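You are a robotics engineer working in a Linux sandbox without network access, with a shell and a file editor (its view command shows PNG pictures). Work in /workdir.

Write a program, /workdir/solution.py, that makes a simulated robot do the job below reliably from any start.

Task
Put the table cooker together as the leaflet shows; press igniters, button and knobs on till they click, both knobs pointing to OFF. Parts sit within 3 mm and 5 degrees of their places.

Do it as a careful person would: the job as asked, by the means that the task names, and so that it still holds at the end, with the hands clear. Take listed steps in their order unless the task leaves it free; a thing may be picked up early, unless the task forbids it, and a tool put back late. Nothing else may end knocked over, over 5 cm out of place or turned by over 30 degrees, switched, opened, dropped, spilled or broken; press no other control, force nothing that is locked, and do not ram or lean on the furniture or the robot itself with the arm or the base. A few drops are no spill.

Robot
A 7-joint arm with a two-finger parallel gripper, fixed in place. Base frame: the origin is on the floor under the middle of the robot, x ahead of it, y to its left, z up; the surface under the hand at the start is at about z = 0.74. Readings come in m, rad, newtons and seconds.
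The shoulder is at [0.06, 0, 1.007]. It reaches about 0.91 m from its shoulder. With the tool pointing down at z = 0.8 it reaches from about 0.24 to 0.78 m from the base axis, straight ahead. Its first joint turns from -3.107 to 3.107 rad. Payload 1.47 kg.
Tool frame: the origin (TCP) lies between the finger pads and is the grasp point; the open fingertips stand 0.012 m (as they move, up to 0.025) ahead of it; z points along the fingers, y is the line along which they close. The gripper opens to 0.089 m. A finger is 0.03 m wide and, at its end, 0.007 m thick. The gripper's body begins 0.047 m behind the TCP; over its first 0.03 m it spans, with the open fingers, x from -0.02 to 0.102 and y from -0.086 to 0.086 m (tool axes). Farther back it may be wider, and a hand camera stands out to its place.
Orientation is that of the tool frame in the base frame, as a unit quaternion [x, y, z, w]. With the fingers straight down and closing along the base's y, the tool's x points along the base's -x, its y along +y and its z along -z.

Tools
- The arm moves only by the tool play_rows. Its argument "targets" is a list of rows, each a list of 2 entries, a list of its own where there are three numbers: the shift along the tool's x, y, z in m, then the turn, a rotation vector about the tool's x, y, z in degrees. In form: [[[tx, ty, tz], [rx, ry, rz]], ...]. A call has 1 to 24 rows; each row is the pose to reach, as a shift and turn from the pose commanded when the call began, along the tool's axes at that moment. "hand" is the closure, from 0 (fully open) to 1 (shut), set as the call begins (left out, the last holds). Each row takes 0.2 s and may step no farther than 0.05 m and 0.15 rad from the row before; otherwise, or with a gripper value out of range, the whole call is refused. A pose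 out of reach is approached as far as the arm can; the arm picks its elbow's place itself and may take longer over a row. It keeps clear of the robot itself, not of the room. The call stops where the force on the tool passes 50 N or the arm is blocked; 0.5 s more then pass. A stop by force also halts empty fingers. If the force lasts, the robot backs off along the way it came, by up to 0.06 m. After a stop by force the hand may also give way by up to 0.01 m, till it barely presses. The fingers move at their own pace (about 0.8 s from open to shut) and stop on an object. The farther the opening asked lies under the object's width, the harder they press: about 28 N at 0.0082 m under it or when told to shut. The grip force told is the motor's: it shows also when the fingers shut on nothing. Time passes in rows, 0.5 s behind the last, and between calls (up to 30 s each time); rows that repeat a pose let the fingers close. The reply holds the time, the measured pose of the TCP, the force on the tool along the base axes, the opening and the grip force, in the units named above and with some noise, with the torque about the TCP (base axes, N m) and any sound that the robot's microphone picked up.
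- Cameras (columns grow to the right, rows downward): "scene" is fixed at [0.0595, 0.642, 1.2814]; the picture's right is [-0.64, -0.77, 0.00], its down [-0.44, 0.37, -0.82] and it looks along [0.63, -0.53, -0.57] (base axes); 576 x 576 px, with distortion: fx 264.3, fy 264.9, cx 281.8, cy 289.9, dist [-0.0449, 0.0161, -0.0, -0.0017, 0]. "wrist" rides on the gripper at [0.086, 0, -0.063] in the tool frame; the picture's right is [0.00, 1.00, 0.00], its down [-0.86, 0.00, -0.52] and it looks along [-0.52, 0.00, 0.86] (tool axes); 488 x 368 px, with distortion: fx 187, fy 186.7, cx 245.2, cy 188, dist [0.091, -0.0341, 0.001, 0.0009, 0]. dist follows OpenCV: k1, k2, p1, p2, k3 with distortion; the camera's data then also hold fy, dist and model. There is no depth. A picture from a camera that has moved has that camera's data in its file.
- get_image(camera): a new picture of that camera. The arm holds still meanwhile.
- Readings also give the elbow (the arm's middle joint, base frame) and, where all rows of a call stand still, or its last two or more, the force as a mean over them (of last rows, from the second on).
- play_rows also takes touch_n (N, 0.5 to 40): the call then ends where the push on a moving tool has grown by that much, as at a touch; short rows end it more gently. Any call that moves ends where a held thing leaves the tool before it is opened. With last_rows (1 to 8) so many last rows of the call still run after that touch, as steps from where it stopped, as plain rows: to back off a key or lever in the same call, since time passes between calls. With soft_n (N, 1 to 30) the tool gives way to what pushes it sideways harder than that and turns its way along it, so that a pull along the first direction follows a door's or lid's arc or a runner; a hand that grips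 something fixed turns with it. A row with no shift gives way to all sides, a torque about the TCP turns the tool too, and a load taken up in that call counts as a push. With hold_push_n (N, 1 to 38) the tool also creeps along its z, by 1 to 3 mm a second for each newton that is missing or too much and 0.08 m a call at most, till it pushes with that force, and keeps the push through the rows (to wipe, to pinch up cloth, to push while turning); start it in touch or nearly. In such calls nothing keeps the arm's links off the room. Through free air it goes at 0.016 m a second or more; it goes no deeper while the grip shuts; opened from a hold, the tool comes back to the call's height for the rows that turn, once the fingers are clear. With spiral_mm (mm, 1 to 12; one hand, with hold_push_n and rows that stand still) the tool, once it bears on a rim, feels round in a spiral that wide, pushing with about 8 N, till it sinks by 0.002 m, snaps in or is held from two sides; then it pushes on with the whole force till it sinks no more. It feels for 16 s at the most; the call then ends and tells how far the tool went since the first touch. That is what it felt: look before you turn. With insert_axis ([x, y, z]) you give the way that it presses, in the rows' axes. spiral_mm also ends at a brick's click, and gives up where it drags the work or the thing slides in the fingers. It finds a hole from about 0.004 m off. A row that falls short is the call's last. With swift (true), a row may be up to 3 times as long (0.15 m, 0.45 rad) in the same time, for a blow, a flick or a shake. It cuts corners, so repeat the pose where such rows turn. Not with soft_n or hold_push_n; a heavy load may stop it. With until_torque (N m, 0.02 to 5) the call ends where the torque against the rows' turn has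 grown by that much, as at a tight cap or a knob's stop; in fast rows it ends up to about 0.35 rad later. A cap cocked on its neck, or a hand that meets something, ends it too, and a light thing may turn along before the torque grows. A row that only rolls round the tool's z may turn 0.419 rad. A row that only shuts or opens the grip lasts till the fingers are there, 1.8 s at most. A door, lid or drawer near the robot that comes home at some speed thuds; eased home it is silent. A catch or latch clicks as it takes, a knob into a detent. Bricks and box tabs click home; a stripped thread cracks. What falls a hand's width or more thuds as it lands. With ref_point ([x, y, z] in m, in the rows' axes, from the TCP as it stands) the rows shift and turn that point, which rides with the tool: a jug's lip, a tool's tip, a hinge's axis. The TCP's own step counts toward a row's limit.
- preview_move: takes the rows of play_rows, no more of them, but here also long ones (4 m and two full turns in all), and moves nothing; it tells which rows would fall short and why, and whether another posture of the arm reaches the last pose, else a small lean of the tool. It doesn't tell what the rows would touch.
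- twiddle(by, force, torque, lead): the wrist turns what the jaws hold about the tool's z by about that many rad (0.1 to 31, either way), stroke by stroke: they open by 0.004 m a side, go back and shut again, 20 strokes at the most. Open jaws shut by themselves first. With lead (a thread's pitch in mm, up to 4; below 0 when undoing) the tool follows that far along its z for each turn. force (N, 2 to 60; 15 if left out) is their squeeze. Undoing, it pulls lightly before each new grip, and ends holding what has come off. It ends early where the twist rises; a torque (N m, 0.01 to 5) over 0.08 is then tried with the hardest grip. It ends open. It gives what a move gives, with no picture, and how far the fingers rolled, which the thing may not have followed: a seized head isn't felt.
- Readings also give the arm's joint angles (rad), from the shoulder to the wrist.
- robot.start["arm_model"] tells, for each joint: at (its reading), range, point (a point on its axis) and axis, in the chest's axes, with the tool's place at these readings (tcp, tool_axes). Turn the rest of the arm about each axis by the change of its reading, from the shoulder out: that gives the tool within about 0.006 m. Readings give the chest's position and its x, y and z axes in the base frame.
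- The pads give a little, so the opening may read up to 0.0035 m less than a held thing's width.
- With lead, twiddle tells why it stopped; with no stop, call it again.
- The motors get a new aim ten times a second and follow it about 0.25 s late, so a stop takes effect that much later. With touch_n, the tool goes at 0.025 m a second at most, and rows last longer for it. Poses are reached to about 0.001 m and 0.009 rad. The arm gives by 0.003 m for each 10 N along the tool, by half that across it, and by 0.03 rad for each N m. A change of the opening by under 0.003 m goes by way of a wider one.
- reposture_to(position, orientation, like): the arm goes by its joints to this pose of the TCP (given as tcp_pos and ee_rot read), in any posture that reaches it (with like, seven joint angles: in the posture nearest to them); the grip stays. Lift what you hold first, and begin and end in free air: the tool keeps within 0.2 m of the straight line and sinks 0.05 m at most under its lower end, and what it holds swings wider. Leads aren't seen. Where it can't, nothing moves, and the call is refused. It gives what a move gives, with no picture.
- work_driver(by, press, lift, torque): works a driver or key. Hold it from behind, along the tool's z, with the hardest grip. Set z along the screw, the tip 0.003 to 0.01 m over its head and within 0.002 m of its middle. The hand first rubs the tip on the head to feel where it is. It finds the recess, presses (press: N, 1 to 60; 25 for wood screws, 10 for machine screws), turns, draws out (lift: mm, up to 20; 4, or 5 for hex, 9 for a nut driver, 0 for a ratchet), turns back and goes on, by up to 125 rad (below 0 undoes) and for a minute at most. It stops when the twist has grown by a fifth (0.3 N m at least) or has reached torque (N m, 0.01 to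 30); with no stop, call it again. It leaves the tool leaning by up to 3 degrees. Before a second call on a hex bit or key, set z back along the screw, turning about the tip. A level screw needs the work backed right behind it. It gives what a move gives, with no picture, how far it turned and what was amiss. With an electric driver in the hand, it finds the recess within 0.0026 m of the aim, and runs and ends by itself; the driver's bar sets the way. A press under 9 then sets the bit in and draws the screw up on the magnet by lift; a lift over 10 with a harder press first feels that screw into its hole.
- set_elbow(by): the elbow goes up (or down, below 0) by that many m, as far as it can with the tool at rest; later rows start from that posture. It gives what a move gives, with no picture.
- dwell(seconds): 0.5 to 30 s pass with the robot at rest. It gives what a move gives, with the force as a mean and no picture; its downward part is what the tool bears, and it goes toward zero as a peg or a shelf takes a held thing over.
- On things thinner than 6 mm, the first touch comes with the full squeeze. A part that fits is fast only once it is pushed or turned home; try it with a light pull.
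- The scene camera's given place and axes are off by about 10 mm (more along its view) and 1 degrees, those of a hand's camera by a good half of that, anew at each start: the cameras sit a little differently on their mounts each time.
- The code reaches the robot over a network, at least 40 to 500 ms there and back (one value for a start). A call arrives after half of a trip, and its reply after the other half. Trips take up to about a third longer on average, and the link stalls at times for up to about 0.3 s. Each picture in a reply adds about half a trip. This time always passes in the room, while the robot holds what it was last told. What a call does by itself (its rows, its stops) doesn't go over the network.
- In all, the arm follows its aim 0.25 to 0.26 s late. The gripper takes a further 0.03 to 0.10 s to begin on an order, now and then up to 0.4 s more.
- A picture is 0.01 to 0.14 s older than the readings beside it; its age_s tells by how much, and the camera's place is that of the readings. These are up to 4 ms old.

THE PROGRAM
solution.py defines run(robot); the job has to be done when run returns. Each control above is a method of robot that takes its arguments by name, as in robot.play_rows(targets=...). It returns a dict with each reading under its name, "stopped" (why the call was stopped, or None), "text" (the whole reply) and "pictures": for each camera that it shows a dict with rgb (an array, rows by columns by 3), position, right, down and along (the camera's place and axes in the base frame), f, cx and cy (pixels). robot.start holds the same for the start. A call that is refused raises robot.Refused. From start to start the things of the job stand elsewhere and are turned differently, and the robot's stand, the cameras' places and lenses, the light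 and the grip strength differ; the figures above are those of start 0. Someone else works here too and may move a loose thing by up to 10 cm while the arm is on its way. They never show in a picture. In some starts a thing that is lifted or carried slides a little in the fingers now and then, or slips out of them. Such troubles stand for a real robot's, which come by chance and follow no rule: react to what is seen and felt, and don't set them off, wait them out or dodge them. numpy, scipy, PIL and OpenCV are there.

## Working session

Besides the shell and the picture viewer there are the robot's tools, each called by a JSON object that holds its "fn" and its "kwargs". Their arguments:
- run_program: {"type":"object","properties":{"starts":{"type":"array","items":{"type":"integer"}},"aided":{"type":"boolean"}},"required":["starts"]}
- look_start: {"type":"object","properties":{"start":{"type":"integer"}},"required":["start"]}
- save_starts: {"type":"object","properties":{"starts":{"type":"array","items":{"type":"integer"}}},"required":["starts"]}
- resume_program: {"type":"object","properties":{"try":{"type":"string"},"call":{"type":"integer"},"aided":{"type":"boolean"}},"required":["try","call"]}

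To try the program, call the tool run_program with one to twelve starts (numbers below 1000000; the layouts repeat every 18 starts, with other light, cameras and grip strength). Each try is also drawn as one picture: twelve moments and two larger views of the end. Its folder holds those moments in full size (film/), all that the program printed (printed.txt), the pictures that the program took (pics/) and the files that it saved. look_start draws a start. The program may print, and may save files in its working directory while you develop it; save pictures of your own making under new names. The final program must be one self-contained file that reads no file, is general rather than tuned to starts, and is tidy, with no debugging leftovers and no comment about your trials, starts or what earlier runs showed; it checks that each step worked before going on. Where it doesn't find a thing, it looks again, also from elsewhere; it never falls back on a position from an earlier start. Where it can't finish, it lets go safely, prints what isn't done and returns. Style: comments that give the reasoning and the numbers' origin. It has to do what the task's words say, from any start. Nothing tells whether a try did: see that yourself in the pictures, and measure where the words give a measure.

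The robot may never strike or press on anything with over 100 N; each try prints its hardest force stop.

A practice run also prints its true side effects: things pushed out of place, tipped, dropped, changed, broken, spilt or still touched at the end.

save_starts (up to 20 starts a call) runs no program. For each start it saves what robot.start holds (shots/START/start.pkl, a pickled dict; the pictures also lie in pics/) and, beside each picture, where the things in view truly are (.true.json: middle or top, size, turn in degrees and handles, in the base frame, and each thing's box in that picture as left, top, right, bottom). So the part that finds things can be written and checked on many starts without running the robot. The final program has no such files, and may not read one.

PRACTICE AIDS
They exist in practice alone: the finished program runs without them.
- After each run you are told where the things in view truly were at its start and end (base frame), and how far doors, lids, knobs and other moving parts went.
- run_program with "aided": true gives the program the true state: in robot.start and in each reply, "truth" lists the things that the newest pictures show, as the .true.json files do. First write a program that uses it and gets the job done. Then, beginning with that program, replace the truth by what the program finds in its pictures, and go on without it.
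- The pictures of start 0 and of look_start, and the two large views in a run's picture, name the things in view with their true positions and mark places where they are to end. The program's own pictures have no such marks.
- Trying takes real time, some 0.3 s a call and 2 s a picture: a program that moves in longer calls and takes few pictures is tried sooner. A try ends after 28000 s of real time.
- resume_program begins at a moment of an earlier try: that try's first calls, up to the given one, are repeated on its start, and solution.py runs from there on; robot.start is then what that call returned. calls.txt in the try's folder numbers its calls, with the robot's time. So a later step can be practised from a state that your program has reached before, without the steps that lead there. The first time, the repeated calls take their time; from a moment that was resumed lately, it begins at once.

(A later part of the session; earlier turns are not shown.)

```bash
cd /workdir/dev; cat src/h_grips.py src/d_arm.py
```

```text
# ------------------------------------------------------------- choosing a grip

HALF_FINGER, LEAST_PAD = 0.015, 2.5 * MM      # a spot lies at least so far within the pads
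APPROACH_GAP, RELEASE_GAP = 5.5 * MM, 3 * MM  # between each open pad and the part
HOVER = 0.055                                 # from here the camera sees the part in the middle of its picture
TIGHT, ROOMY = 1.1 * MM, 4 * MM               # the hand is placed to about 1 mm
HALT_DROPS = 0, 1.5 * MM                      # a part that falls no farther stays upright
LEANS = np.array([0, 10, -10, 20, -20, 30, -30, 40, -40, 48, -48, 56, -56, 64, -64]) * DEG


class Grip:
    """The tool's pose on a part (tool, in the part's frame), with the spot that the pads close on.
    The grips of one family differ only by a turn that leaves the part looking the same."""

    def __init__(self, tool, spot, width, cost=0.0, family=None, gap=APPROACH_GAP):
        self.tool, self.spot, self.width, self.cost, self.family = tool, spot, width, cost, family or self
        self.part, self.ready = tool.inverse(), self.opening(gap)
        self.margin = TIGHT if gap == APPROACH_GAP else 0  # a last resort goes by touch

    def opening(self, gap):
        return min(self.width + 2 * gap, OPEN)

    def slid(self, x):
        """This grip after the part has shifted by x[:3] and turned about the spot by x[3:], in tool axes."""
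        spot = Pose(self.part(self.spot))
        return Grip((spot.varied(x) @ spot.inverse() @ self.part).inverse(), self.spot, self.width)


def pad_depth(lean, aside, depth):
    """How far behind the fingers' end a spot lies that is by aside off their middle, toward their lower
    corner, and by depth over that corner."""
    return (depth - (HALF_FINGER - aside) * abs(np.sin(lean))) / np.cos(lean)


def pinch_pose(spot, closing, lean, aside, on_pad, width):
    """The tool that closes on the spot along the heading closing, leaned about that line."""
    R = hand_down(closing + np.pi / 2, lean * level(closing + np.pi))
    return Pose(spot - R @ [aside * np.sign(lean), 0, fingertip(width) - on_pad], R)


def standing_grips(part):
    for pinch, lean in itertools.product(part.kind.pinches, LEANS):
        aside = min(0.02 * abs(np.sin(lean)), 9 * MM)
        for closing, (rank, depth), flip in itertools.product(pinch.headings, enumerate(pinch.depths),
                                                              (0, np.pi) if pinch.spot[:2].any() else (0,)):
            spot, on_pad = spin(closing) @ pinch.spot, pad_depth(lean, aside, depth)
            if on_pad >= LEAST_PAD:
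                family = pinch, lean, depth, flip, closing if part.kind is KNOB else 0
                yield Grip(pinch_pose(spot, closing + flip, lean, aside, on_pad, pinch.width), spot, pinch.width,
                           pinch.cost + 1.2 * abs(lean) + 0.1 * rank, family)


def lying_grips(part):
    """Grips across a part that lies on its side, with the fingers' corners at least 1.4 mm over the ground."""
    barrel, along = part.kind.barrel, heading(part.pose.axis)
    for lean, side, aside, up in itertools.product(LEANS, SIDES, np.array([-8, 0, 8, 12.3]) * MM, (0.79, 0.65, 0.48)):
        spot = (barrel.z0 + up * (barrel.z1 - barrel.z0)) * UP
        on_pad = min(pad_depth(lean, aside, barrel.r1 - 1.4 * MM), 7 * MM)
        if on_pad >= LEAST_PAD and (lean or not aside):
            tool = pinch_pose(part.pose(spot), along + side * np.pi / 2, lean, aside, on_pad, 2 * barrel.r1)
            yield Grip(part.pose.inverse() @ tool, spot, 2 * barrel.r1, 0.5 * abs(lean) + 20 * abs(aside) + 1.4 * up)


def end_grips(part):
    """Grips on the top and the foot of a tipped part: a disc by its upper edge, any other on its axis."""
    kind, highest = part.kind, heading(part.pose.R[2])
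    low, high, off = (kind.barrel.z0, kind.barrel.z1, kind.barrel.r1 - 4 * MM) if kind.disc else (0, kind.shape.height, 0)
    for side, swing, on_pad in itertools.product(SIDES, LEANS[:9], (5 * MM, 3 * MM)):
        out = level(highest + swing)
        spot, R = off * out + (low + high) / 2 * UP, np.column_stack([np.cross(side * UP, -out), side * UP, -out])
        yield Grip(Pose(spot + (fingertip(high - low) - on_pad) * out, R), spot, high - low,
                   0.5 * abs(swing) - 50 * on_pad + (0.3 if kind.disc else 2.5))


def usual_grips(part):
    yield from lying_grips(part) if part.pose.lying else standing_grips(part)
    if part.pose.lying or part.kind.disc and part.pose.tilt > 35 * DEG:
        yield from end_grips(part)


def cramped_grips(part):
    """The usual grips with the fingers barely open, and with the part near either side of the pads."""
    for grip, shift in itertools.product(usual_grips(part), np.array([0, 4, -4, 8, -8, 12, -12]) * MM):
        tool, family = grip.tool @ Pose([shift, 0, 0]), (grip.family, shift)
        if abs(tool.local(grip.spot)[0]) <= HALF_FINGER - LEAST_PAD:
            for gap, cost in ((3 * MM, 0), (MM, 0.5)):
                yield Grip(tool, grip.spot, grip.width, grip.cost + cost + 20 * abs(shift), family, gap)


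def rising(tool):
    """The way up that keeps a part between the pads."""
    return unit(UP - tool.R[:, 1] * tool.R[2, 1])


class Plan:
    """A grip and where it takes the part: to goal, or by drop over it if the fingers have no room there."""

    def __init__(self, grip, goal, drop):
        self.grip, self.goal, self.drop = grip, goal, drop


class Planner:
    def __init__(self, mover):
        self.mover, self.arm, self.table = mover, mover.arm, mover.table

    def posture_cost(self, tool):
        """The camera is best kept off the robot's side, where the last joint runs out, and the arm well
        away from its full stretch and from singular postures."""
        lean = angle_between(tool.axis, -UP)
        if lean > 66 * DEG or not (self.mover.reaches(tool) and self.mover.reaches(tool.raised(HOVER))):
            return np.inf
        roll, spare, agility = abs(self.arm.roll(tool)), self.arm.spare_reach(tool), self.arm.agility(tool)
        return (0.04 * roll + 0.7 * max(roll - 2.2, 0) + 0.2 * lean + 12 * max(0.03 - spare, 0)
                + 13 * max(2 * STIFF - agility, 0))

    def least_room(self, tool, widths, part):
        room = np.inf
        for width in widths:
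            room = min(room, self.mover.room(tool, width, [part])) if room >= 0 else room
        return room

    def pick_cost(self, part, grip):
        """What the lack of room costs, around the hand at the part and on its way down, and the lack of sight."""
        tool = part.pose @ grip.tool
        room = self.least_room(tool, (grip.ready, grip.width), part)
        if room < grip.margin:
            return np.inf
        fingers = tool(hand_points(round(grip.ready / MM)))
        if any(part.clearance(fingers + height * rising(tool)) < grip.margin for height in (0, 0.006)):
            return np.inf
        for height, needed in zip((0.008, 0.025, HOVER), (TIGHT, ROOMY, 2 * ROOMY) if grip.margin else (0, 0, ROOMY)):
            if self.mover.room(tool.shifted(height * rising(tool)), grip.ready, [part]) < needed:
                return np.inf
        blind = not self.mover.in_sight(part.pose.p + 5 * MM * UP, tool.shifted(HOVER * rising(tool)))
        return 0.1 * max(ROOMY - room, 0) / MM + 0.4 * blind + (room < TIGHT)

    def best_place(self, part, grip, goals, drops):
        """The cost of the best of the goals for this grip, the tool's pose there and the least drop that
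        leaves the fingers room."""
        widths, best, compared = (grip.opening(RELEASE_GAP), grip.width), (np.inf, None, 0), 0
        tools = [goal @ grip.tool for goal in goals]
        for posture, tool in sorted(zip(map(self.posture_cost, tools), tools), key=lambda option: option[0]):
            if posture >= best[0] - 0.03 or compared > 6:
                break
            if (self.least_room(tool.raised(drops[-1]), widths, part) >= TIGHT
                    and self.mover.room(tool.raised(HOVER), widths[0], [part]) > 2 * ROOMY):
                rooms = ((self.least_room(tool.raised(drop), widths, part), drop) for drop in drops)
                room, drop = next(option for option in rooms if option[0] >= TIGHT)
                cost, compared = posture + 0.05 * (drop + max(ROOMY - room, 0)) / MM, compared + 1
                if cost < best[0]:
                    best = cost, tool, drop
        return best

    def ranked(self, part, grips, avoid):
        """The grips that the arm can reach, each with a first cost, the cheapest first.  Grips like those to
        avoid cost more."""
        options = []
        for grip in grips:
            tool = part.pose @ grip.tool
            tried = sum(angle_between(tool.R[:, 0], other.R[:, 0]) < 20 * DEG for other in avoid)
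            options.append((grip.cost + self.posture_cost(tool) + 0.5 * tried, grip))
        return sorted((option for option in options if option[0] < np.inf), key=lambda option: option[0])

    def plan(self, part, options, pick_cost, goals, drops):
        """The cheapest of the options that takes the part to one of the goals, or None.  The search ends
        where no further grip can do clearly better."""
        places, best = {}, (np.inf, None)
        for cost, grip in options:
            least = min([place[0] for place in places.values()], default=0)
            if cost + (least if best[1] else 0) >= best[0] - 0.05:
                break
            if cost + places.get(grip.family, [0])[0] < best[0]:
                cost += pick_cost(part, grip)
                if cost < best[0]:
                    if grip.family not in places:
                        places[grip.family] = self.best_place(part, grip, goals, drops)
                    more, tool, drop = places[grip.family]
                    if cost + more < best[0]:
                        best = cost + more, Plan(grip, tool @ grip.part, drop)
        return best[1]

    def targets(self, part, seat):
        """Where a part may be taken, the better places first: the goals, the drops and whether that is its seat.
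        A lying part is first stood up and measured anew."""
        if not part.pose.lying:
            # A part that is let go early must already be 3 mm deep in its hole.
            drops = [0] if seat.clicks else spread(0, min(seat.entry - 3 * MM, 8 * MM), MM)
            yield [self.table.cooker.pose @ Pose(seat.pose.p, spin(yaw)) for yaw in seat.yaws], drops, True
        for goals in self.halts(part):
            yield goals, HALT_DROPS, False

    def free_spots(self, part, count, reach=0.45):
        """Flat, empty places on the boards or beside the cooker, about so far from the shoulder."""
        points = self.table.cooker.pose(grid(0.15, 0.42, 0.02).reshape(-1, 3) - [0.02, 0, COOKER_HEIGHT])
        origins, axes = self.table.resting(points, part.shape.radius + 0.015)
        rims = np.min([self.table.resting(points + 0.03 * level(a), MM)[0][:, 2] for a in QUARTERS], 0)
        spots = []
        for origin in origins[(axes[:, 2] > 0.9999) & (rims > origins[:, 2] - MM)]:
            room = min(body.clearance(origin[None] + 0.01 * UP, 0.2) for body in self.table.screens(part))
            if room > part.shape.radius + 0.012:
                spots.append((abs(norm((origin - self.arm.shoulder)[:2]) - reach) - 2 * min(room, 0.11), origin))
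        chosen = []
        for _, origin in sorted(spots, key=lambda spot: spot[0]):
            if len(chosen) < count and all(norm(origin - other) > 0.05 for other in chosen):
                chosen.append(origin)
        return chosen

    def ledges(self, part):
        """Places along the sides of the cooker's top, where the corner of a leaning finger can hang over."""
        spots = [self.table.cooker.pose(np.array([x, side * (0.164 - part.kind.foot), 0]))
                 for x in (-0.08, -0.05) for side in SIDES]
        return [spot for spot in spots if self.table.clearance(spot[None] + 0.025 * UP, [part]) > 0.02]

    def halts(self, part):
        """Sets of poses on free places, the better ones first: upright; so steep that the part still falls on its
        foot; or on its side with its top toward the robot, so that a hand that leans outward can stand it up."""
        shape, along = part.shape, heading(part.pose.axis)

        def resting(spot, tilt, yaw):
            R = spin(yaw - along) @ align(part.pose.axis, turn(tilt * level(along + np.pi / 2)) @ UP) @ part.pose.R
            lowest = min(tube.z0 * np.cos(tilt) - tube.r1 * np.sin(tilt) for tube in part.kind.round_shape.solids)
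            return Pose(spot - lowest * UP - shape.height / 2 * R[:, 2] * [1, 1, 0], R)

        spots = self.free_spots(part, 4) + (self.ledges(part) if part.pose.lying else [])
        yield [resting(spot, 0, yaw) for spot in spots for yaw in ALL_ROUND[::2]]
        steep = 0.72 * np.arctan2(shape.radius, shape.height / 2)  # at the full angle it would balance on its rim
        if part.pose.tilt > 35 * DEG and part.kind is not IGNITER:
            yield [resting(spot, steep, yaw) for spot in spots[:4] for yaw in ALL_ROUND[::2]]
        if part.pose.lying:  # the leaning hand's wrist needs room, so these places lie farther out
            goals = [resting(spot, np.pi / 2, self.arm.bearing(spot) + np.pi + yaw)
                     for spot in self.free_spots(part, 8, 0.6) for yaw in np.array([0, 40, -40]) * DEG]
            yield [goal for goal in goals if self.can_stand_up(Part(part.kind, goal))] or goals

    def can_stand_up(self, part):
        """Whether a lying part can be gripped from within 35 degrees of its top."""
        return any(angle_between(grip.tool.axis, -UP) < 35 * DEG and self.posture_cost(part.pose @ grip.tool) < 1
                   and self.pick_cost(part, grip) < 1 for grip in lying_grips(part))

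    def plan_move(self, part, seat, avoid):
        """The next move for a part, and whether that takes it to its seat.  Where the leaflet leaves no
        room at all, the hand may brush the outer 12 or 24 mm of the light sheet, which then slides a little."""
        leaflet = self.table.leaflet
        halves = (210, 198, 186) if leaflet and leaflet.clearance(part.middle[None], 0.1) < 0.1 else (210,)
        for grips, half in itertools.product((usual_grips, cramped_grips), halves):
            if leaflet:
                leaflet.shape = leaflet_shape(half)
            options, pick_cost = self.ranked(part, grips(part), avoid), lru_cache(maxsize=None)(self.pick_cost)
            for goals, drops, direct in self.targets(part, seat):
                if plan := self.plan(part, options, pick_cost, goals, drops):
                    return plan, direct
        raise Hopeless(f"there is no room to grip the {part.kind.name}")

    def plan_put_away(self, part, grip):
        """A free place for a part that is held in this way, or None."""
        for goals in self.halts(part):
            _, tool, drop = self.best_place(part, grip, goals, spread(0, 6 * MM, 2 * MM))
            if tool:
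                return Plan(grip, tool @ grip.part, drop)
        return None


# ---------------------------------------------------------------------- arm

OPEN = 0.089
ROW_SHIFT, ROW_TURN = 0.04, 0.12  # a little under the limits of a row
ROLL_LIMIT = 2.95                 # of the last joint, 0.1 under its range
BEND_LIMIT = -1.35                # of the wrist joint, 0.3 short of its end
LEVER = 0.3                       # a turn of the tool counts as much as the shift of a point this far from it
STIFF = 0.027                     # an agility under this lies within 0.035 m of a singular posture
SWING = 0.45                      # the most that a joint may turn in a row; it does 0.25 in the row's time


class Lost(Trouble):
    """The held part has left the fingers."""


class NoWay(Trouble):
    """The arm can't get to a pose; nothing was touched."""


class Bump(Trouble):
    """The arm has met something on a way that was thought to be clear."""


class Hopeless(Trouble):
    """Another go would not help."""


def hand_down(yaw, lean=(0, 0, 0)):
    """The tool pointing down with the camera on the side yaw, then leaned by a level turn vector."""
    return turn(lean) @ spin(yaw) @ np.diag([1.0, -1, -1])


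def yaw_and_lean(R):
    lean = align(-UP, R[:, 2])
    return heading((lean.T @ R)[:, 0]), turn_vector(lean)


def jacobian(points, axes, tcp):
    """How the tool shifts and turns with each joint, from the joints' points and axes."""
    return np.hstack([np.cross(axes, tcp - points), LEVER * axes]).T


def twist(angles):
    """How far the upper arm or the forearm is rolled.  Past a quarter turn the arm is on its way into a
    mirrored posture, where its joints soon run against their ends."""
    return max(abs(angles[2]), abs(angles[4]))


class Joints:
    """Foretells the joint angles along a path, from the robot's own model of its arm."""

    def __init__(self, start):
        model = start["arm_model"]
        self.at, self.axes = np.array(model["at"]), unit(np.array(model["axis"]))
        self.points, self.tool = np.array(model["point"]) + start["chest position"], reported_tool(start)
        self.limits = np.array(model["range"]).T + [[0.04], [-0.04]]

    def place(self, angles):
        """The tool's pose at these angles, a point on each joint's axis, and those axes."""
        frame, points, axes = Pose(), [], []
        for point, axis, R in zip(self.points, self.axes, turn(self.axes * (angles - self.at)[:, None])):
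            points.append(frame(point))
            axes.append(frame.R @ axis)
            frame = frame @ Pose(point - R @ point, R)
        return frame @ self.tool, np.array(points), np.array(axes)

    def trace(self, angles, poses):
        """The angles at each of the poses in turn, or None if the arm would fall short or swing round.
        The robot goes from row to row with the least motion of its joints."""
        postures = [angles]
        for goal in poses:
            for _ in range(6):
                tool, points, axes = self.place(angles)
                error = np.concatenate([goal.p - tool.p, LEVER * turn_vector(goal.R @ tool.R.T)])
                if norm(error) < 2 * MM:
                    break
                J = jacobian(points, axes, tool.p)
                angles = np.clip(angles + J.T @ np.linalg.solve(J @ J.T + 1e-4 * np.eye(6), error), *self.limits)
            if norm(error) > 2 * MM or np.abs(angles - postures[-1]).max() > SWING:
                return None
            postures.append(angles)
        return postures[1:]


class Arm:
    """Moves the tool through poses in the base frame, and knows what the arm can reach."""

    def __init__(self, robot):
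        self.robot, self.mount, self.joints, self.clicked = robot, Mount(robot.start), Joints(robot.start), False
        self.take(robot.start)
        points, back = self.joints.points, -self.pose.axis
        self.shoulder, wrist = points[0], points[5] - self.pose.p
        self.hand_length, self.wrist_offset = wrist @ back, norm(np.cross(wrist, back))
        bones = points[3] - points[1], points[5] - points[3]
        self.bones = [norm(bone) for bone in bones]
        self.kinks = [angle_between(bone, self.joints.axes[joint]) for bone, joint in zip(bones, (2, 4))]
        self.blocks = []  # where the wrist was when something held the arm up

    def take(self, reply):
        self.reply, self.pose = reply, reported_tool(reply)
        self.width, self.angles = reply["width"], np.array(reply["joint angles"])
        self.clicked |= "snap" in str(reply.get("heard"))

    def order(self, control, **arguments):
        try:
            self.take(control(**arguments))
        except self.robot.Refused as refusal:
            raise NoWay(f"the robot refused a move ({refusal})") from None

    def raise_elbow(self):
        """The elbow drifts sideways over time, where it costs reach.  Raising it takes the twist out of the
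        upper arm, unless that is near a quarter turn, from where it would go on to a half turn."""
        aside = (self.reply["elbow"] - self.shoulder) @ level(self.bearing(self.wrist(self.pose)[0]) + np.pi / 2)
        if abs(aside) > 0.07 and abs(self.angles[2]) < 1.3 and abs(self.roll(self.pose)) < 2.7:
            with suppress(NoWay):
                self.order(self.robot.set_elbow, by=0.3)

    def reposture(self, angles):
        pose = self.joints.place(angles)[0]
        self.order(self.robot.reposture_to, position=pose.p.tolist(), like=angles.tolist(),
                   orientation=Rotation.from_matrix(pose.R).as_quat().tolist())

    def bearing(self, p):
        return heading(p - self.shoulder)

    # For choosing among thousands of poses, the arm is taken to lie in one plane with the tool, elbow up.

    def wrist(self, pose):
        """The point on the tool's axis where the wrist's crank sits, and the wrist joint at its other end.
        That points to the shoulder, and so downward once the tool leans outward."""
        crank = pose.p - self.hand_length * pose.axis
        inward = np.cross(pose.axis, np.cross(self.shoulder - 0.15 * UP - crank, pose.axis))
        return crank, crank + self.wrist_offset * unit(inward)

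    def arm_plane(self, pose):
        """The axis that the elbow bends about, its place, and the axes of the upper arm and the forearm."""
        (crank, joint), (upper, fore) = self.wrist(pose), self.bones
        line, axis = joint - self.shoulder, np.cross(pose.axis, joint - crank)
        axis = unit(np.cross(line, np.cross(axis, line)))
        rise = np.arccos(np.clip((upper ** 2 + line @ line - fore ** 2) / (2 * upper * norm(line)), -1, 1))
        lift, *kinks = turn(np.outer([-rise, -self.kinks[0], self.kinks[1]], axis))
        elbow = self.shoulder + upper * lift @ unit(line)
        return axis, elbow, kinks[0] @ unit(elbow - self.shoulder), kinks[1] @ unit(joint - elbow)

    def spare_stretch(self, pose):
        return sum(self.bones) - norm(self.wrist(pose)[1] - self.shoulder)

    def spare_reach(self, pose):
        """How much farther the arm could stretch or fold.  Folded, it keeps the tool's axis 0.18 m from the
        shoulder (given: 0.24 m from the base's axis), and the camera must stay clear of its first link."""
        near = min(norm((pose(point) - self.shoulder)[:2]) - room for point, room in
                   ((np.zeros(3), 0.175), (-self.hand_length * UP, 0.18), (np.array([0.1, 0, -0.07]), 0.12)))
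        return min(self.spare_stretch(pose), near)

    def agility(self, pose):
        """The least singular value of the arm's Jacobian; 0.12 is usual.  Near 0 a tiny move makes the
        joints swing round, and the tool strays by centimetres meanwhile."""
        (crank, joint), (axis, elbow, upper, fore) = self.wrist(pose), self.arm_plane(pose)
        axes = np.array([UP, unit(np.cross(UP, upper)), upper, axis, fore, axis, pose.axis])
        points = np.array([self.shoulder] * 3 + [elbow, joint, joint, crank])
        return np.linalg.svd(jacobian(points, axes, pose.p), compute_uv=False)[-1]

    def bend(self, pose):
        """The wrist joint's angle."""
        axis, _, _, fore = self.arm_plane(pose)
        return np.arctan2(np.cross(fore, pose.axis) @ axis, fore @ pose.axis)

    def roll(self, pose):
        """The last joint's angle."""
        crank, joint = self.wrist(pose)
        return -heading((crank - joint) @ pose.R)

    def links(self, pose, angles=None):
        """Points along the wrist and the forearm; these are up to 0.055 m thick around them."""
        crank, joint = self.wrist(pose)
        forearm = [joint, self.arm_plane(pose)[1]] if angles is None else self.joints.place(angles)[1][[5, 3]]
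        corners = [pose.p - 0.16 * pose.axis, crank - 0.03 * pose.axis, *forearm]
        return np.vstack([np.linspace(a, b, 5) for a, b in zip(corners[:-1], corners[1:])])

    def between(self, start, goal, roll, step=ROW_SHIFT):
        """Rows on the line from start to goal, turning the way round that keeps the last joint (at roll to
        begin with) within its range."""
        (yaw, lean), (goal_yaw, goal_lean) = yaw_and_lean(start.R), yaw_and_lean(goal.R)
        turned = wrap(goal_yaw - yaw)
        expected = wrap(self.bearing(goal.p) - self.bearing(start.p)) + roll - self.roll(goal)
        if abs(turned) > 0.3 or abs(self.roll(goal)) < 2.7:
            turned = expected + wrap(turned - expected)
        count = max(1, int(np.ceil(max(norm(goal.p - start.p) / step,
                                       (abs(turned) + norm(goal_lean - lean)) / ROW_TURN))))
        # The lean goes round with the yaw, so that a level part in a leaning hand stays level.
        goal_lean = spin(-turned) @ goal_lean
        return [Pose(start.p + t * (goal.p - start.p),
                     spin(t * turned) @ hand_down(yaw, lean + t * (goal_lean - lean)))
                for t in np.arange(1, count + 1) / count]

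    def rows_to(self, goal, step=ROW_SHIFT):
        return self.between(self.pose, goal, self.angles[6], step)

    def play(self, poses, **options):
        """One call.  Rows count from the commanded pose, which lies within a millimetre of the measured one."""
        rows = [[self.pose.local(pose.p).tolist(), (turn_vector(self.pose.R.T @ pose.R) / DEG).tolist()]
                for pose in poses]
        self.order(self.robot.play_rows, targets=rows, **options)
        stopped = self.reply["stopped"] or ""
        if "left the tool" in stopped:
            raise Lost("it slipped out of the fingers")
        return stopped

    def follow(self, poses, **options):
        """Plays a path through free air.  If something is in the way after all, the tool goes back three rows."""
        path = [self.pose, *poses]
        for first in range(0, len(poses), 24):
            piece = poses[first:first + 24]
            if stopped := self.play(piece, **options):
                if "blocked" in stopped:
                    self.blocks.append(self.wrist(self.pose)[0])
                reached = np.argmin([apart(pose, self.pose) for pose in path])
                self.play(self.rows_to(path[max(reached - 3, 0)])[:24])
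                raise Bump(f"the arm was stopped on its way ({stopped.split(';')[0]})")
            if apart(piece[-1], self.pose) > 0.012:
                raise NoWay("the arm fell short of its aim")

    def shift(self, by, step=ROW_SHIFT, **options):
        """A straight move without any turn: the wrist joints stick and jump when asked for tiny turns."""
        count = int(np.clip(np.ceil(norm(by) / step), 1, 24))
        return self.play([self.pose.shifted(by * (k + 1) / count) for k in range(count)], **options)

    def settle(self, p, tolerance=0.4 * MM):
        for _ in range(4):
            if norm(p - self.pose.p) < tolerance:
                break
            self.shift(p - self.pose.p)

    def set_hand(self, width):
        return self.play([self.pose], hand=closure(width))

    def look(self):
        return View(self.robot.get_image(camera="wrist")["pictures"]["wrist"], self.mount, self.reply)

    def look_scene(self):
        return View(self.robot.get_image(camera="scene")["pictures"]["scene"])


def apart(a, b):
    """The way from one pose of the tool to another, as a point up at the wrist may go it."""
    return norm(a.p - b.p) + 0.2 * norm(turn_vector(a.R @ b.R.T))


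def closure(width):
    return float(np.clip(1 - width / OPEN, 0, 1))
```

```bash
cd /workdir/dev; cat src/e_table.py; ls /workdir/runs/018_start62; grep -n "no clear way" -B3 /workdir/runs/018_start62/log.txt | cut -c1-220 | head -40
```

```text
# ------------------------------------------------------------------ the table

@lru_cache(maxsize=None)
def hand_points(millimetres):
    """Points on the hand at this opening: close together on the fingers, farther apart behind them."""
    shape = gripper_shape(millimetres * MM)
    return np.vstack([solid.surface((5 if solid.high[2] > -0.01 else 12) * MM) for solid in shape.solids])


class Part(Body):
    """A part where it was last seen, with the views that show it there and how well they do."""

    def __init__(self, kind, pose, views=(), score=0.0):
        super().__init__(kind.shape, pose)
        self.kind, self.views, self.score, self.seat, self.inspected = kind, list(views), score, None, False

    @property
    def middle(self):
        return self.pose(self.shape.height / 2 * UP)

    def overlaps(self, other):
        """Two sightings that run well into each other can't both be true."""
        if other.shape.radius < self.shape.radius:
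            return other.overlaps(self)
        if self.shape.radius > 0.04:
            return other.clearance(self.pose(self.kind.face)) < 0 or norm(other.pose.p - self.pose.p) < 0.08
        spine = self.pose(np.outer([0.1, 0.5, 0.9], self.shape.height * UP))
        return other.clearance(spine) < 0.7 * self.shape.radius or norm(other.pose.p - self.pose.p) < 0.015


class Table:
    """What is known to stand on the table."""

    def __init__(self):
        self.z, self.cooker, self.leaflet, self.boards, self.parts = TABLE_Z, None, None, [], []
        self.grey = None   # the bare table's colour in this light
        self.frame = None  # the cooker's pose when it was first seen

    @property
    def fixtures(self):
        return [body for body in (self.cooker, self.leaflet) if body]

    def screens(self, *skip):
        """What may hide a part."""
        return [body for body in self.fixtures + self.parts if body not in skip]

    def clearance(self, points, skip=(), enough=0.03):
        """The least distance from the points to anything here, as far as it is under enough."""
        room = min(points[:, 2].min() - self.z, self.leaflet.clearance(points, enough) if self.leaflet else enough)
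        low = points[points[:, 2] < self.z + 0.095 + enough]  # all else stays under the top of a fitted pan support
        if len(low):
            middle, size = (low.min(0) + low.max(0)) / 2, norm(np.ptp(low, axis=0)) / 2 + enough
            for body in [self.cooker, *self.boards, *self.parts]:
                if body not in skip and norm(body.pose.p - middle) < size + body.shape.radius + 0.02:
                    room = min(room, body.clearance(low, max(room, MM)))
        return room

    def rim_room(self, points):
        """How far the points keep within the table's sides and back, where walls may stand.  The table is
        1.33 m wide and reaches 0.6 m behind the cooker, which stands in the middle of its width."""
        x, y, _ = self.frame.local(points).T
        return min(0.6 - x.max(), 0.665 - np.abs(y).max())

    def resting(self, points, foot):
        """Origins and axes of things with this foot that stand under the points: flat on the table or on
        a board, or tilted with one side on a board's edge."""
        z, axes = np.full(len(points), self.z), np.tile(UP, (len(points), 1))
        for board in self.boards:
            local = board.pose.local(points) * [1, 1, 0]
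            outward = (local - np.clip(local, *board.shape.bounds)) @ board.pose.R.T
            gap = norm(outward)
            tilt = np.arctan2(BOARD_HEIGHT, gap + foot) * ((gap > 0) & (gap < foot))
            z += np.where(gap == 0, BOARD_HEIGHT, foot * np.sin(tilt))
            axes += unit(outward) * np.tan(tilt)[:, None]
        return np.column_stack([points[:, :2], z]), unit(axes)

    def heights(self, points, bodies):
        """The height of what lies under each point: the table, a board or one of these bodies."""
        return np.max([np.full(len(points), self.z)]
                      + [body.heights(points) for body in self.boards + bodies if body is not self.leaflet], 0)

    def likeness(self, shades, colour, light=LIGHT):
        """How well these shades agree with a colour, from 0 to 1, in the light of this range that suits best."""
        off = shades - self.grey - colour[0]
        off[..., 0] -= np.clip(off[..., 0], *light)
        return np.exp(-0.5 * ((off / colour[1]) ** 2).sum(-1))

    def light(self, shades):
        """The range of the light in which these shades of the table or a board were seen."""
        off = shades[:, None] - self.grey - GROUNDS
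        ground = off[norm(off[..., 1:]) < 0.12, 0]
        return np.clip(np.percentile(ground, (35, 65)), *LIGHT) if len(ground) > 4 else LIGHT


class Mover:
    """Takes the hand, and what it holds, from place to place without touching anything."""

    def __init__(self, arm, table):
        self.arm, self.table = arm, table
        self.held, self.grip = None, None  # the part in the hand, and how it is held

    def room(self, pose, width, skip=(), angles=None):
        """The least gap between the arm at this pose and the things on and around the table."""
        table, hand, links = self.table, pose(hand_points(round(width / MM))), self.arm.links(pose, angles)
        return min(table.clearance(hand, skip), table.clearance(links, skip, 0.09) - 0.06,
                   table.rim_room(hand), table.rim_room(links) - 0.08,
                   *(norm(self.arm.wrist(pose)[0] - block) - 0.04 for block in self.arm.blocks))

    def free_room(self, pose, angles=None):
        room = self.room(pose, self.arm.width, [self.held], angles)
        if self.held:
            room = min(room, self.table.clearance((pose @ self.grip.part)(self.held.shape.surface), [self.held]))
        return room

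    def reaches(self, pose, spare=0.012):
        arm = self.arm
        return (arm.spare_reach(pose) > spare and abs(arm.roll(pose)) < ROLL_LIMIT
                and arm.bend(pose) > BEND_LIMIT and arm.agility(pose) > STIFF)

    def lifted(self, pose, z):
        """The pose at a height of at least z, drawn in as far as the arm's reach then asks."""
        if pose.p[2] >= z:
            return pose
        pose = pose.raised(z - pose.p[2])
        return pose.shifted(1.2 * min(self.arm.spare_stretch(pose) - 5 * MM, 0) * level(self.arm.bearing(pose.p)))

    def ways(self, goal):
        """The corners of ways to the goal, the lowest first: straight, over the top, by way of the cooker's
        middle, or by way of a place farther out, where the hand can lean over without the wrist flipping."""
        arm, start = self.arm, self.arm.pose
        for z in min(start.p[2], goal.p[2]) + np.array([0, 0.03, 0.06, 0.09, 0.13, 0.18, 0.25]):
            first, last = self.lifted(start, z), self.lifted(goal, z)
            yield first, last, goal
            direct = arm.between(first, last, arm.angles[6])
            middle = np.array([*self.table.cooker.pose.p[:2], max(z, self.table.z + 0.15)])
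            yield first, Pose(middle, direct[len(direct) // 2].R), last, goal
            if max(angle_between(pose.axis, -UP) for pose in (start, goal)) > 25 * DEG:
                leaning = max((first, last), key=lambda pose: pose.axis[2])
                out = 0.12 * level(arm.bearing(leaning.p))
                yield first, Pose(leaning.p + out, first.R), Pose(leaning.p + out, last.R), last, goal

    def rows_through(self, corners):
        """The rows through these corners and the joint angles at each, or nothing if the arm can't follow."""
        arm = self.arm
        path, postures = [arm.pose], [arm.angles]
        for corner in corners:
            if apart(corner, path[-1]) > MM or corner is corners[-1]:
                # The arm lags by a quarter of a second: a repeated row keeps it from cutting the corner.
                rows = arm.between(path[-1], corner, postures[-1][6]) + [corner] * (corner is not corners[-1])
                if not (traced := arm.joints.trace(postures[-1], rows)):
                    return [], []
                path, postures = path + rows, postures + traced
        return path[1:], postures[1:]

    def route(self, goal, most_twist=1.9):
        """The first of the ways that is clear; near its ends it may be as tight as these are."""
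        arm = self.arm
        start_room, least = self.free_room(arm.pose, arm.angles), min(0, arm.spare_reach(arm.pose) - 2 * MM)
        for corners in self.ways(goal):
            path, postures = self.rows_through(corners)
            if not path or twist(postures[-1]) > most_twist or min(map(arm.spare_reach, path)) < least:
                continue
            ends = (arm.pose, start_room), (goal, max(self.free_room(goal, postures[-1]), 0))
            # Where a joint turns fast, the tool strays from its line.
            margins = 0.015 + 0.07 * np.maximum(np.abs(np.diff([arm.angles, *postures], axis=0)).max(1) - 0.25, 0)
            if all(self.free_room(pose, angles) > min(margin, *(room - MM + 0.3 * norm(pose.p - end.p) for end, room in ends))
                   for pose, angles, margin in zip(path, postures, margins)):
                return path
        raise NoWay("there is no clear way for the arm")

    def untwist(self):
        """Brings the arm back to its plain posture, which the robot does by a wide swing of its own choosing.
        So it is done 0.25 m over the table's near side, as far as the hand can get there."""
        arm = self.arm
        plain = np.array([arm.bearing(self.table.cooker.pose.p), -0.5, 0, 2.4, 0, 1.24, 0])
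        try:
            arm.follow(self.route(arm.joints.place(plain)[0], np.inf))
        except NoWay:
            arm.shift(self.lifted(arm.pose, self.table.z + 0.3).p - arm.pose.p, 0.02, touch_n=8)
        log("untwist", np.round(arm.angles, 1))
        arm.reposture(plain)
        log("untwisted", np.round(arm.angles, 1))

    def travel(self, goal, **options):
        """The arm is untwisted if it finds no way otherwise, and with an empty hand already as a precaution."""
        arm = self.arm
        arm.raise_elbow()
        if not self.held and (abs(arm.angles[2]) > 1.1 or abs(arm.angles[4]) > 1.6):
            self.untwist()
        try:
            path = self.route(goal)
        except NoWay:
            if twist(arm.angles) < 0.5:
                raise
            self.untwist()
            path = self.route(goal)
        arm.follow(path, **options)

    def viewpoints(self, target, distance, slant, side):
        """Poses from which the hand camera sees the target past the fingers, the best first.  The line of
        sight should slant so much from the vertical, with the camera turned by side from straight outward."""
        camera, bearing, options = self.arm.mount.camera.p, self.arm.bearing(target), []
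        for swing, lean, inward in itertools.product(np.array([0, 30, -30, 60, -60, 90, -90, 120, -120]) * DEG,
                                                     np.array([0, 15, 30, 45, 58]) * DEG,
                                                     np.array([5, 18, 31]) * DEG):
            # The picture spans from 13 degrees outside the tool's axis to the fingertips, 45 degrees inside.
            R = hand_down(bearing + swing, -lean * level(bearing + swing + np.pi / 2))
            pose = Pose(target - R @ (distance * np.array([-np.sin(inward), 0, np.cos(inward)]) + camera), R)
            cost = abs(abs(lean - inward) - slant) + 0.2 * lean + 0.3 * abs(inward - 25 * DEG)
            options.append((cost + (0.4 if side else 0.15) * abs(swing - side), pose))
        for _, pose in sorted(options, key=lambda option: option[0]):
            if self.reaches(pose) and self.free_room(pose) > 0.02 and self.in_sight(target, pose):
                yield pose

    def in_sight(self, target, pose):
        return not any(body.hides(target[None], pose(self.arm.mount.camera.p))[0] for body in self.table.fixtures)

    def look_at(self, target, distance, slant=0.0, side=0.0):
        """A picture of the target from about this distance, or None if the arm can't take one."""
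        for farther in (0, 0.05, 0.1):
            for pose in itertools.islice(self.viewpoints(target, distance + farther, slant, side), 3):
                with suppress(NoWay):
                    self.travel(pose)
                    return self.arm.look()
        return None

    def close_ups(self, target, distance):
        """Pictures of the target from both sides, which tell its height, and from above."""
        ways = np.array([(30, 60), (10, 0), (30, -60)]) * DEG
        return [view for view in (self.look_at(target, distance, *way) for way in ways) if view]
calls.txt
film
film.png
log.txt
pics
printed.txt
rec.pkl
solution.py
214-[495 p112 t1850] small flame crown direct R 0.31 tilt 0 lean 0 0 roll 0.1 1.2 [0.47  0.049 0.808]
215-[497 p113 t1857] hover [-0.2  0.1  0. ] 0 0.64 0.59 3
216-[500 p113 t1864] grip 43.0 44.0 [ 0.4 -0.   0.2] [-0.4, 0.5, -0.5]
217:!! small flame crown: there is no clear way for the arm
--
222-[521 p117 t1922] grip 44.2 44.0 [ 0.2 -0.2 -0.2] [0.1, 0.3, -0.1]
223-[524 p117 t1929] untwist [ 0.1 -0.5  0.2  2.4  0.1  1.2 -0.1]
224-[525 p117 t1930] untwisted [ 0.3 -0.5  0.   2.4  0.   1.2 -0. ]
225:!! small flame crown: there is no clear way for the arm
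--
235-[554 p124 t2003] grip 43.8 44.0 [ 0.  -0.8 -0. ] [0.4, -0.7, 2.3]
236-[558 p124 t2013] untwist [ 0.1 -0.5  0.2  2.4  0.1  1.3 -0.1]
237-[559 p124 t2014] untwisted [ 0.3 -0.5  0.   2.4  0.   1.2 -0. ]
238:!! small flame crown: there is no clear way for the arm
--
248-[589 p131 t2090] grip 44.0 44.0 [-0.4 -0.1  0.2] [-0.8, -0.5, 0.6]
249-[593 p131 t2101] untwist [-0.2 -0.6  0.4  2.4  0.2  1.3 -0.2]
250-[594 p131 t2103] untwisted [ 0.3 -0.5  0.   2.4  0.   1.2 -0. ]
251:!! small flame crown: there is no clear way for the arm
--
261-[619 p138 t2169] grip 43.7 44.0 [ 0.4 -0.   0.1] [-1.0, 0.2, -0.3]
262-[622 p138 t2176] untwist [ 0.1 -0.5  0.2  2.4  0.1  1.2 -0.1]
263-[623 p138 t2178] untwisted [ 0.3 -0.5  0.   2.4  0.   1.2 -0. ]
264:!! small flame crown: there is no clear way for the arm
--
272-[641 p144 t2222] small flame crown direct R 0.52 tilt 0 lean 0 0 roll -1.6 1.2 [0.47  0.049 0.808]
273-[644 p145 t2241] hover [ 0.  -0.   0.1] 0 0.65 0.62 3
274-[648 p145 t2249] grip 43.8 44.0 [-0.2 -0.  -0.2] [-1.5, -0.4, -1.0]
275:!! small flame crown: there is no clear way for the arm
--
278-[663 p148 t2289] small flame crown direct R 0.55 tilt 0 lean 0 0 roll 0.4 1.2 [0.47  0.049 0.808]
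279-[665 p149 t2303] hover [ 0.  -0.   0.1] 0 0.5 0.56 3
280-[672 p149 t2315] grip 43.3 44.0 [-0.2  0.1 -0.3] [0.1, 0.0, 0.6]
281:!! small flame crown: there is no clear way for the arm
--
284-[686 p152 t2350] small flame crown direct R 0.56 tilt 0 lean 0 0 roll 2.2 1.2 [0.47  0.049 0.808]
285-[688 p153 t2363] hover [-0.1  0.2 -0. ] 0 0.61 0.46 3
286-[695 p153 t2375] grip 44.2 44.0 [-0.1 -0.3  0.4] [-0.6, -0.1, 0.1]
287:!! small flame crown: there is no clear way for the arm
--
```

```bash
cd /workdir/dev; sed -n 150,232p /workdir/runs/018_start62/log.txt | cut -c1-200; cat rec.py e6.py drop.py
```

```text
[333 p75 t1469] touch 10.5 drop 0.0 False
[336 p76 t1473] in hand [0.61 0.44] [-0.2  0.  -0.3] [-0.2  0.2  0. ] 0.4
[336 p76 t1473] cooker [-0.   0.1  0. ] [[0.67 0.44]]
[337 p76 t1475] over [0.1 0.2 0.3] [ 0.3 -0.2 -0. ]
[338 p76 t1477] touch 10.5 drop 0.0 False
!! large flame crown: it didn't go into its place
[341 p76 t1490] set down 0.2 0.0
[350 p79 t1505] cooker [0.1 0.1 0. ] [[0.89 0.59]]
[350 p79 t1505] review left drip ring 3
[350 p79 t1505] seated [-0.1  0.2  0.1] [ 0.  0. -0.] [0.78 0.79 0.79] 
[350 p79 t1505] review large burner body 3
[350 p79 t1505] seated [-0.7 -0.6 -0. ] [ 0. -0. -0.] [0.32 0.31 0.42] 
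[357 p82 t1522] fallen [([0.378, 0.414, 0.754], 0, -155, np.float64(0.57))]
[357 p82 t1522] large flame crown direct R 0.56 tilt 0 lean 0 0 roll -0.4 -0.0 [0.47  0.219 0.808]
[359 p83 t1536] hover [-0.  -0.1  0.1] 0 0.57 0.54 3
[362 p83 t1543] grip 54.8 56.0 [-0.1  0.2 -0.2] [0.3, 0.0, -0.4]
[367 p84 t1550] in hand [0.63 0.29] [-0.6  0.1  0.1] [-0.  -0.1 -0. ] 0.7
[367 p84 t1550] cooker [-0.1  0.3  0. ] [[0.67 0.45]]
[372 p84 t1558] over [0.6 0.  0.1] [0.2 0.2 0.2]
[373 p84 t1559] touch 10.4 drop 0.0 False
[376 p85 t1564] in hand [0.62 0.34] [-0.3  0.1 -0.4] [ 0.3 -1.   0. ] 0.6
[376 p85 t1564] cooker [-0.1  0.1  0. ] [[0.66 0.44]]
[380 p85 t1570] over [0.3 0.2 0.1] [-0.2 -0.3  0.2]
[381 p85 t1571] touch 9.9 drop 0.0 False
[384 p86 t1576] in hand [0.59 0.26] [-0.4  0.1 -0.3] [ 0.2 -0.8  0. ] 0.6
[384 p86 t1576] cooker [0.1 0.2 0. ] [[0.62 0.44]]
[389 p86 t1584] over [-0.1 -0.6 -0.3] [ 0.1  0.  -0. ]
[390 p86 t1585] touch 10.2 drop 0.0 False
!! large flame crown: it didn't go into its place
[393 p86 t1597] set down -0.2 0.0
[402 p89 t1613] cooker [0.2 0.  0. ] [[0.92 0.59]]
[402 p89 t1613] review left drip ring 3
[402 p89 t1613] seated [0.  0.2 0.1] [ 0.  0. -0.] [0.8  0.79 0.79] 
[402 p89 t1613] review large burner body 3
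[402 p89 t1613] seated [4.  2.3 0. ] [-2.2 -0.7  0. ] [0.32 0.33 0.46] 
[402 p89 t1613] seated [4.  2.3 0. ] [-2.2 -0.7  0. ] [0.32 0.33 0.46] 
[409 p92 t1638] fallen [([0.472, 0.222, 0.818], 26, 61, np.float64(0.3))]
!! The large burner body is no longer in its place.
!! No loose large burner body is known; looking over the table again.
[430 p101 t1684] large burner body direct R 0.52 tilt 12 lean 6 10 roll -0.5 -0.0 [0.47  0.219 0.786]
[432 p102 t1718] hover [ 0.5  0.  -0.1] 12 0.65 0.63 3
[437 p102 t1728] grip 41.9 41.8 [ 0.1 -0.5 -0.5] [0.1, 0.0, -0.1]
[441 p103 t1734] in hand [0.72 0.55] [ 0.4  0.2 -0.3] [0.2 1.1 0. ] 0.6
[441 p103 t1734] cooker [-0.1  0.1  0. ] [[0.81 0.46]]
[446 p103 t1741] over [-0.7 -0.3 -0. ] [-0.1 -0.2 -0.4]
[447 p103 t1743] touch 9.5 drop 0.0 False
[452 p104 t1749] seated [1.2 2.  0. ] [-1.2  0.8  0. ] [0.33 0.33 0.48] 
[452 p104 t1749] large flame crown direct R 0.56 tilt 0 lean 0 0 roll 0.7 -0.0 [0.47  0.219 0.808]
[454 p105 t1757] hover [-0.2  0.   0.1] 0 0.63 0.53 3
[458 p105 t1765] grip 0.2 56.0 [-0.2 -0.3 -0.1] [-1.3, -0.4, 2.1]
!! large flame crown: the fingers closed to 0 mm instead of 56 mm
[467 p108 t1783] large flame crown direct R 0.62 tilt 0 lean 0 0 roll -0.9 -0.0 [0.47  0.219 0.808]
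[469 p109 t1798] hover [-0.2 -0.3  0.1] 0 0.57 0.51 3
[472 p109 t1805] grip 55.1 56.0 [-0.1 -0.2  0.1] [0.1, 0.4, 0.4]
[477 p110 t1813] in hand [0.58 0.41] [-0.3  0.1 -0.2] [-0.1  0.  -0. ] 0.4
[477 p110 t1813] cooker [-0.   0.1  0. ] [[0.63 0.45]]
[481 p110 t1819] over [0.2 0.1 0.3] [-0.  -0.4  0.1]
[482 p110 t1821] touch 9.7 drop 0.0 False
[485 p111 t1825] in hand [0.58 0.25] [-0.2  0.1 -0.3] [ 0.2 -0.9  0. ] 0.5
[485 p111 t1825] cooker [-0.   0.1  0. ] [[0.64 0.44]]
[488 p111 t1830] over [ 0.1 -0.4 -0. ] [ 0.1 -0.4  0.1]
[489 p111 t1831] touch 9.5 drop 0.0 False
[490 p111 t1844] spiral [1.5 0.7 2.8] False stopped in row 4: it sank and bears again, or is held from t
[495 p112 t1850] seated [ 0.1 -0.3  0. ] [-0.  0. -0.] [0.26 0.32 0.37] 
[495 p112 t1850] small flame crown direct R 0.31 tilt 0 lean 0 0 roll 0.1 1.2 [0.47  0.049 0.808]
[497 p113 t1857] hover [-0.2  0.1  0. ] 0 0.64 0.59 3
[500 p113 t1864] grip 43.0 44.0 [ 0.4 -0.   0.2] [-0.4, 0.5, -0.5]
!! small flame crown: there is no clear way for the arm
[504 p113 t1882] set down 0.2 0.0
[513 p116 t1898] fallen [([0.378, 0.415, 0.754], 0, -174, np.float64(0.59))]
[513 p116 t1898] small flame crown direct R 0.56 tilt 0 lean 0 0 roll -0.1 1.2 [0.47  0.049 0.808]
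[515 p117 t1911] hover [ 0.  -0.1  0.1] 0 0.59 0.52 3
[521 p117 t1922] grip 44.2 44.0 [ 0.2 -0.2 -0.2] [0.1, 0.3, -0.1]
[524 p117 t1929] untwist [ 0.1 -0.5  0.2  2.4  0.1  1.2 -0.1]
[525 p117 t1930] untwisted [ 0.3 -0.5  0.   2.4  0.   1.2 -0. ]
!! small flame crown: there is no clear way for the arm
[527 p117 t1942] set down 0.3 0.0
[536 p120 t1957] cooker [0.  0.2 0. ] [[0.94 0.42]]
[536 p120 t1957] review right drip ring 3
[536 p120 t1957] seated [0.2 0.1 0.1] [ 0.  0. -0.] [0.82 0.82 0.82] 
[536 p120 t1957] review small burner body 3
[536 p120 t1957] seated [-0.3  0.5  0. ] [-0.  0. -0.] [0.81 0.81 0.81] 
[544 p123 t1976] fallen [([0.378, 0.413, 0.754], 0, -99, np.float64(0.63))]
import pickle, time as _time
_look, _scene = Arm.look, Arm.look_scene
REC = []
def _keep(view, arm):
    r = {k: arm.reply[k] for k in ("tcp_pos", "ee_rot", "width", "time_s") if k in arm.reply}
    REC.append(dict(picture=view.picture, reply=r, wrist=view.mount is not None, tag=TAG[0], rgb=view.rgb))
    return view
TAG = [""]
Arm.look = lambda self: _keep(_look(self), self)
Arm.look_scene = lambda self: _keep(_scene(self), self)
class Spy:
    def __init__(self, robot):
        self.r, self.start, self.Refused, self.truth, self.calls, self.states = robot, robot.start, robot.Refused, [], 0, []
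    def __getattr__(self, name):
        def call(**kw):
            out = getattr(self.r, name)(**kw); self.calls += 1
            self.states.append((self.calls, name, len(kw.get('targets', ())), dict(kw), {k: out.get(k) for k in ('time_s', 'tcp_pos', 'ee_rot', 'joint angles', 'elbow', 'ft_force', 'width', 'stopped', 'heard')}))
            if out.get("truth"): self.truth.append((len(REC), out["truth"]))
            return out
        return call
_play = Arm.play
def _play2(self, poses, **options):
    try:
        return _play(self, poses, **options)
    finally:
        r = self.reply
        if r.get("heard") and "snap" not in str(r["heard"]): log("heard", r["heard"])
        if r.get("would fall short") or "short by" in r["text"]: log("short:", r["text"][max(r["text"].find("short by") - 90, 0):][:130].replace("\n", " "))
        if r["stopped"] and not options.get("touch_n") and not options.get("spiral_mm"): log("stop:", r["stopped"])
Arm.play = _play2
import traceback
LOG = []
def log(*words):
    s = " ".join(str(w) for w in words); LOG.append(f"[{SPY[0].calls} p{len(REC)} t{JOB[0].arm.reply['time_s']:.0f}] " + s)
    if not str(words[0])[0].islower() or " " in str(words[0]): TAG[0] = str(words[0])[:28]
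SPY, JOB = [None], [None]
_print = print
def print(*a):
    LOG.append("!! " + " ".join(str(w) for w in a)); _print(*a)
_init = Job.__init__
def _init2(self, robot):
    _init(self, robot); JOB[0] = self
Job.__init__ = _init2
_run = run
def run(robot):
    robot = SPY[0] = Spy(robot); t0 = _time.time()
    try:
        _run(robot)
    except BaseException:
        LOG.append(traceback.format_exc()); _print(traceback.format_exc()[-700:])
    finally:
        pickle.dump(dict(start=robot.start, rec=REC, truth=robot.truth, states=robot.states), open("rec.pkl", "wb"))
        open("log.txt", "w").write("\n".join(LOG) + "\n")
        _print("calls", robot.calls, "time", JOB[0].arm.reply["time_s"], round(_time.time() - t0), "cpu", round(_time.process_time()))
_carry = Job.carry
RNG, DROPPED = [None], set()
def _carry2(self, plan, lift):
    seat = self.open_seats[0]
    if RNG[0] is None: RNG[0] = np.random.default_rng(int(abs(self.robot.start["ft_force"][0]) * 1e3 + abs(self.table.frame.p[1]) * 1e6))
    rng = RNG[0]
    if seat not in DROPPED and rng.random() < 0.4: DROPPED.add(seat)
    if seat not in DROPPED and norm(plan.goal.p - self.seat_pose(seat).p) < 0.01:
        DROPPED.add(seat)
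        away = unit((self.arm.pose.p - plan.goal.p) * [1, 1, 0])
        off = spin(rng.uniform(-0.6, 0.6)) @ away * rng.uniform(0.012, 0.05)
        self.mover.travel((plan.goal @ self.mover.grip.tool).raised(lift + rng.uniform(0.0, 0.012)).shifted(off))
        self.mover.held.pose = self.arm.pose @ self.mover.grip.part
        self.arm.set_hand(self.mover.grip.opening(0.008))
        self.arm.look()
        log("DROP", seat.name, np.round(off / MM), [(t["centre"], t["tilt"]) for t in self.arm.reply.get("truth") or [] if t["name"] == seat.kind.name])
        raise Lost("dropped on purpose")
    return _carry(self, plan, lift)
Job.carry = _carry2
_look3 = Arm.look
def _look4(self):
    view = _look3(self)
    if self.robot.truth: self.reply = dict(self.reply, truth=self.robot.truth[-1][1])
    return view
Arm.look = _look4
_assemble = Job.assemble
def _assemble2(self):
    while True:
        try:
            return _assemble(self)
        except Hopeless as error:
            if not self.open_seats: raise
            seat = self.open_seats[0]
            print("GAVE UP", seat.name, error)
            self.withdraw(); self.seats.remove(seat)
            if seat.kind in BODIES + CROWNS:
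                self.seats = [s for s in self.seats if s.part or s.kind not in CROWNS + CAPS or s.pose.p[1] * seat.pose.p[1] < 0]
Job.assemble = _assemble2
```

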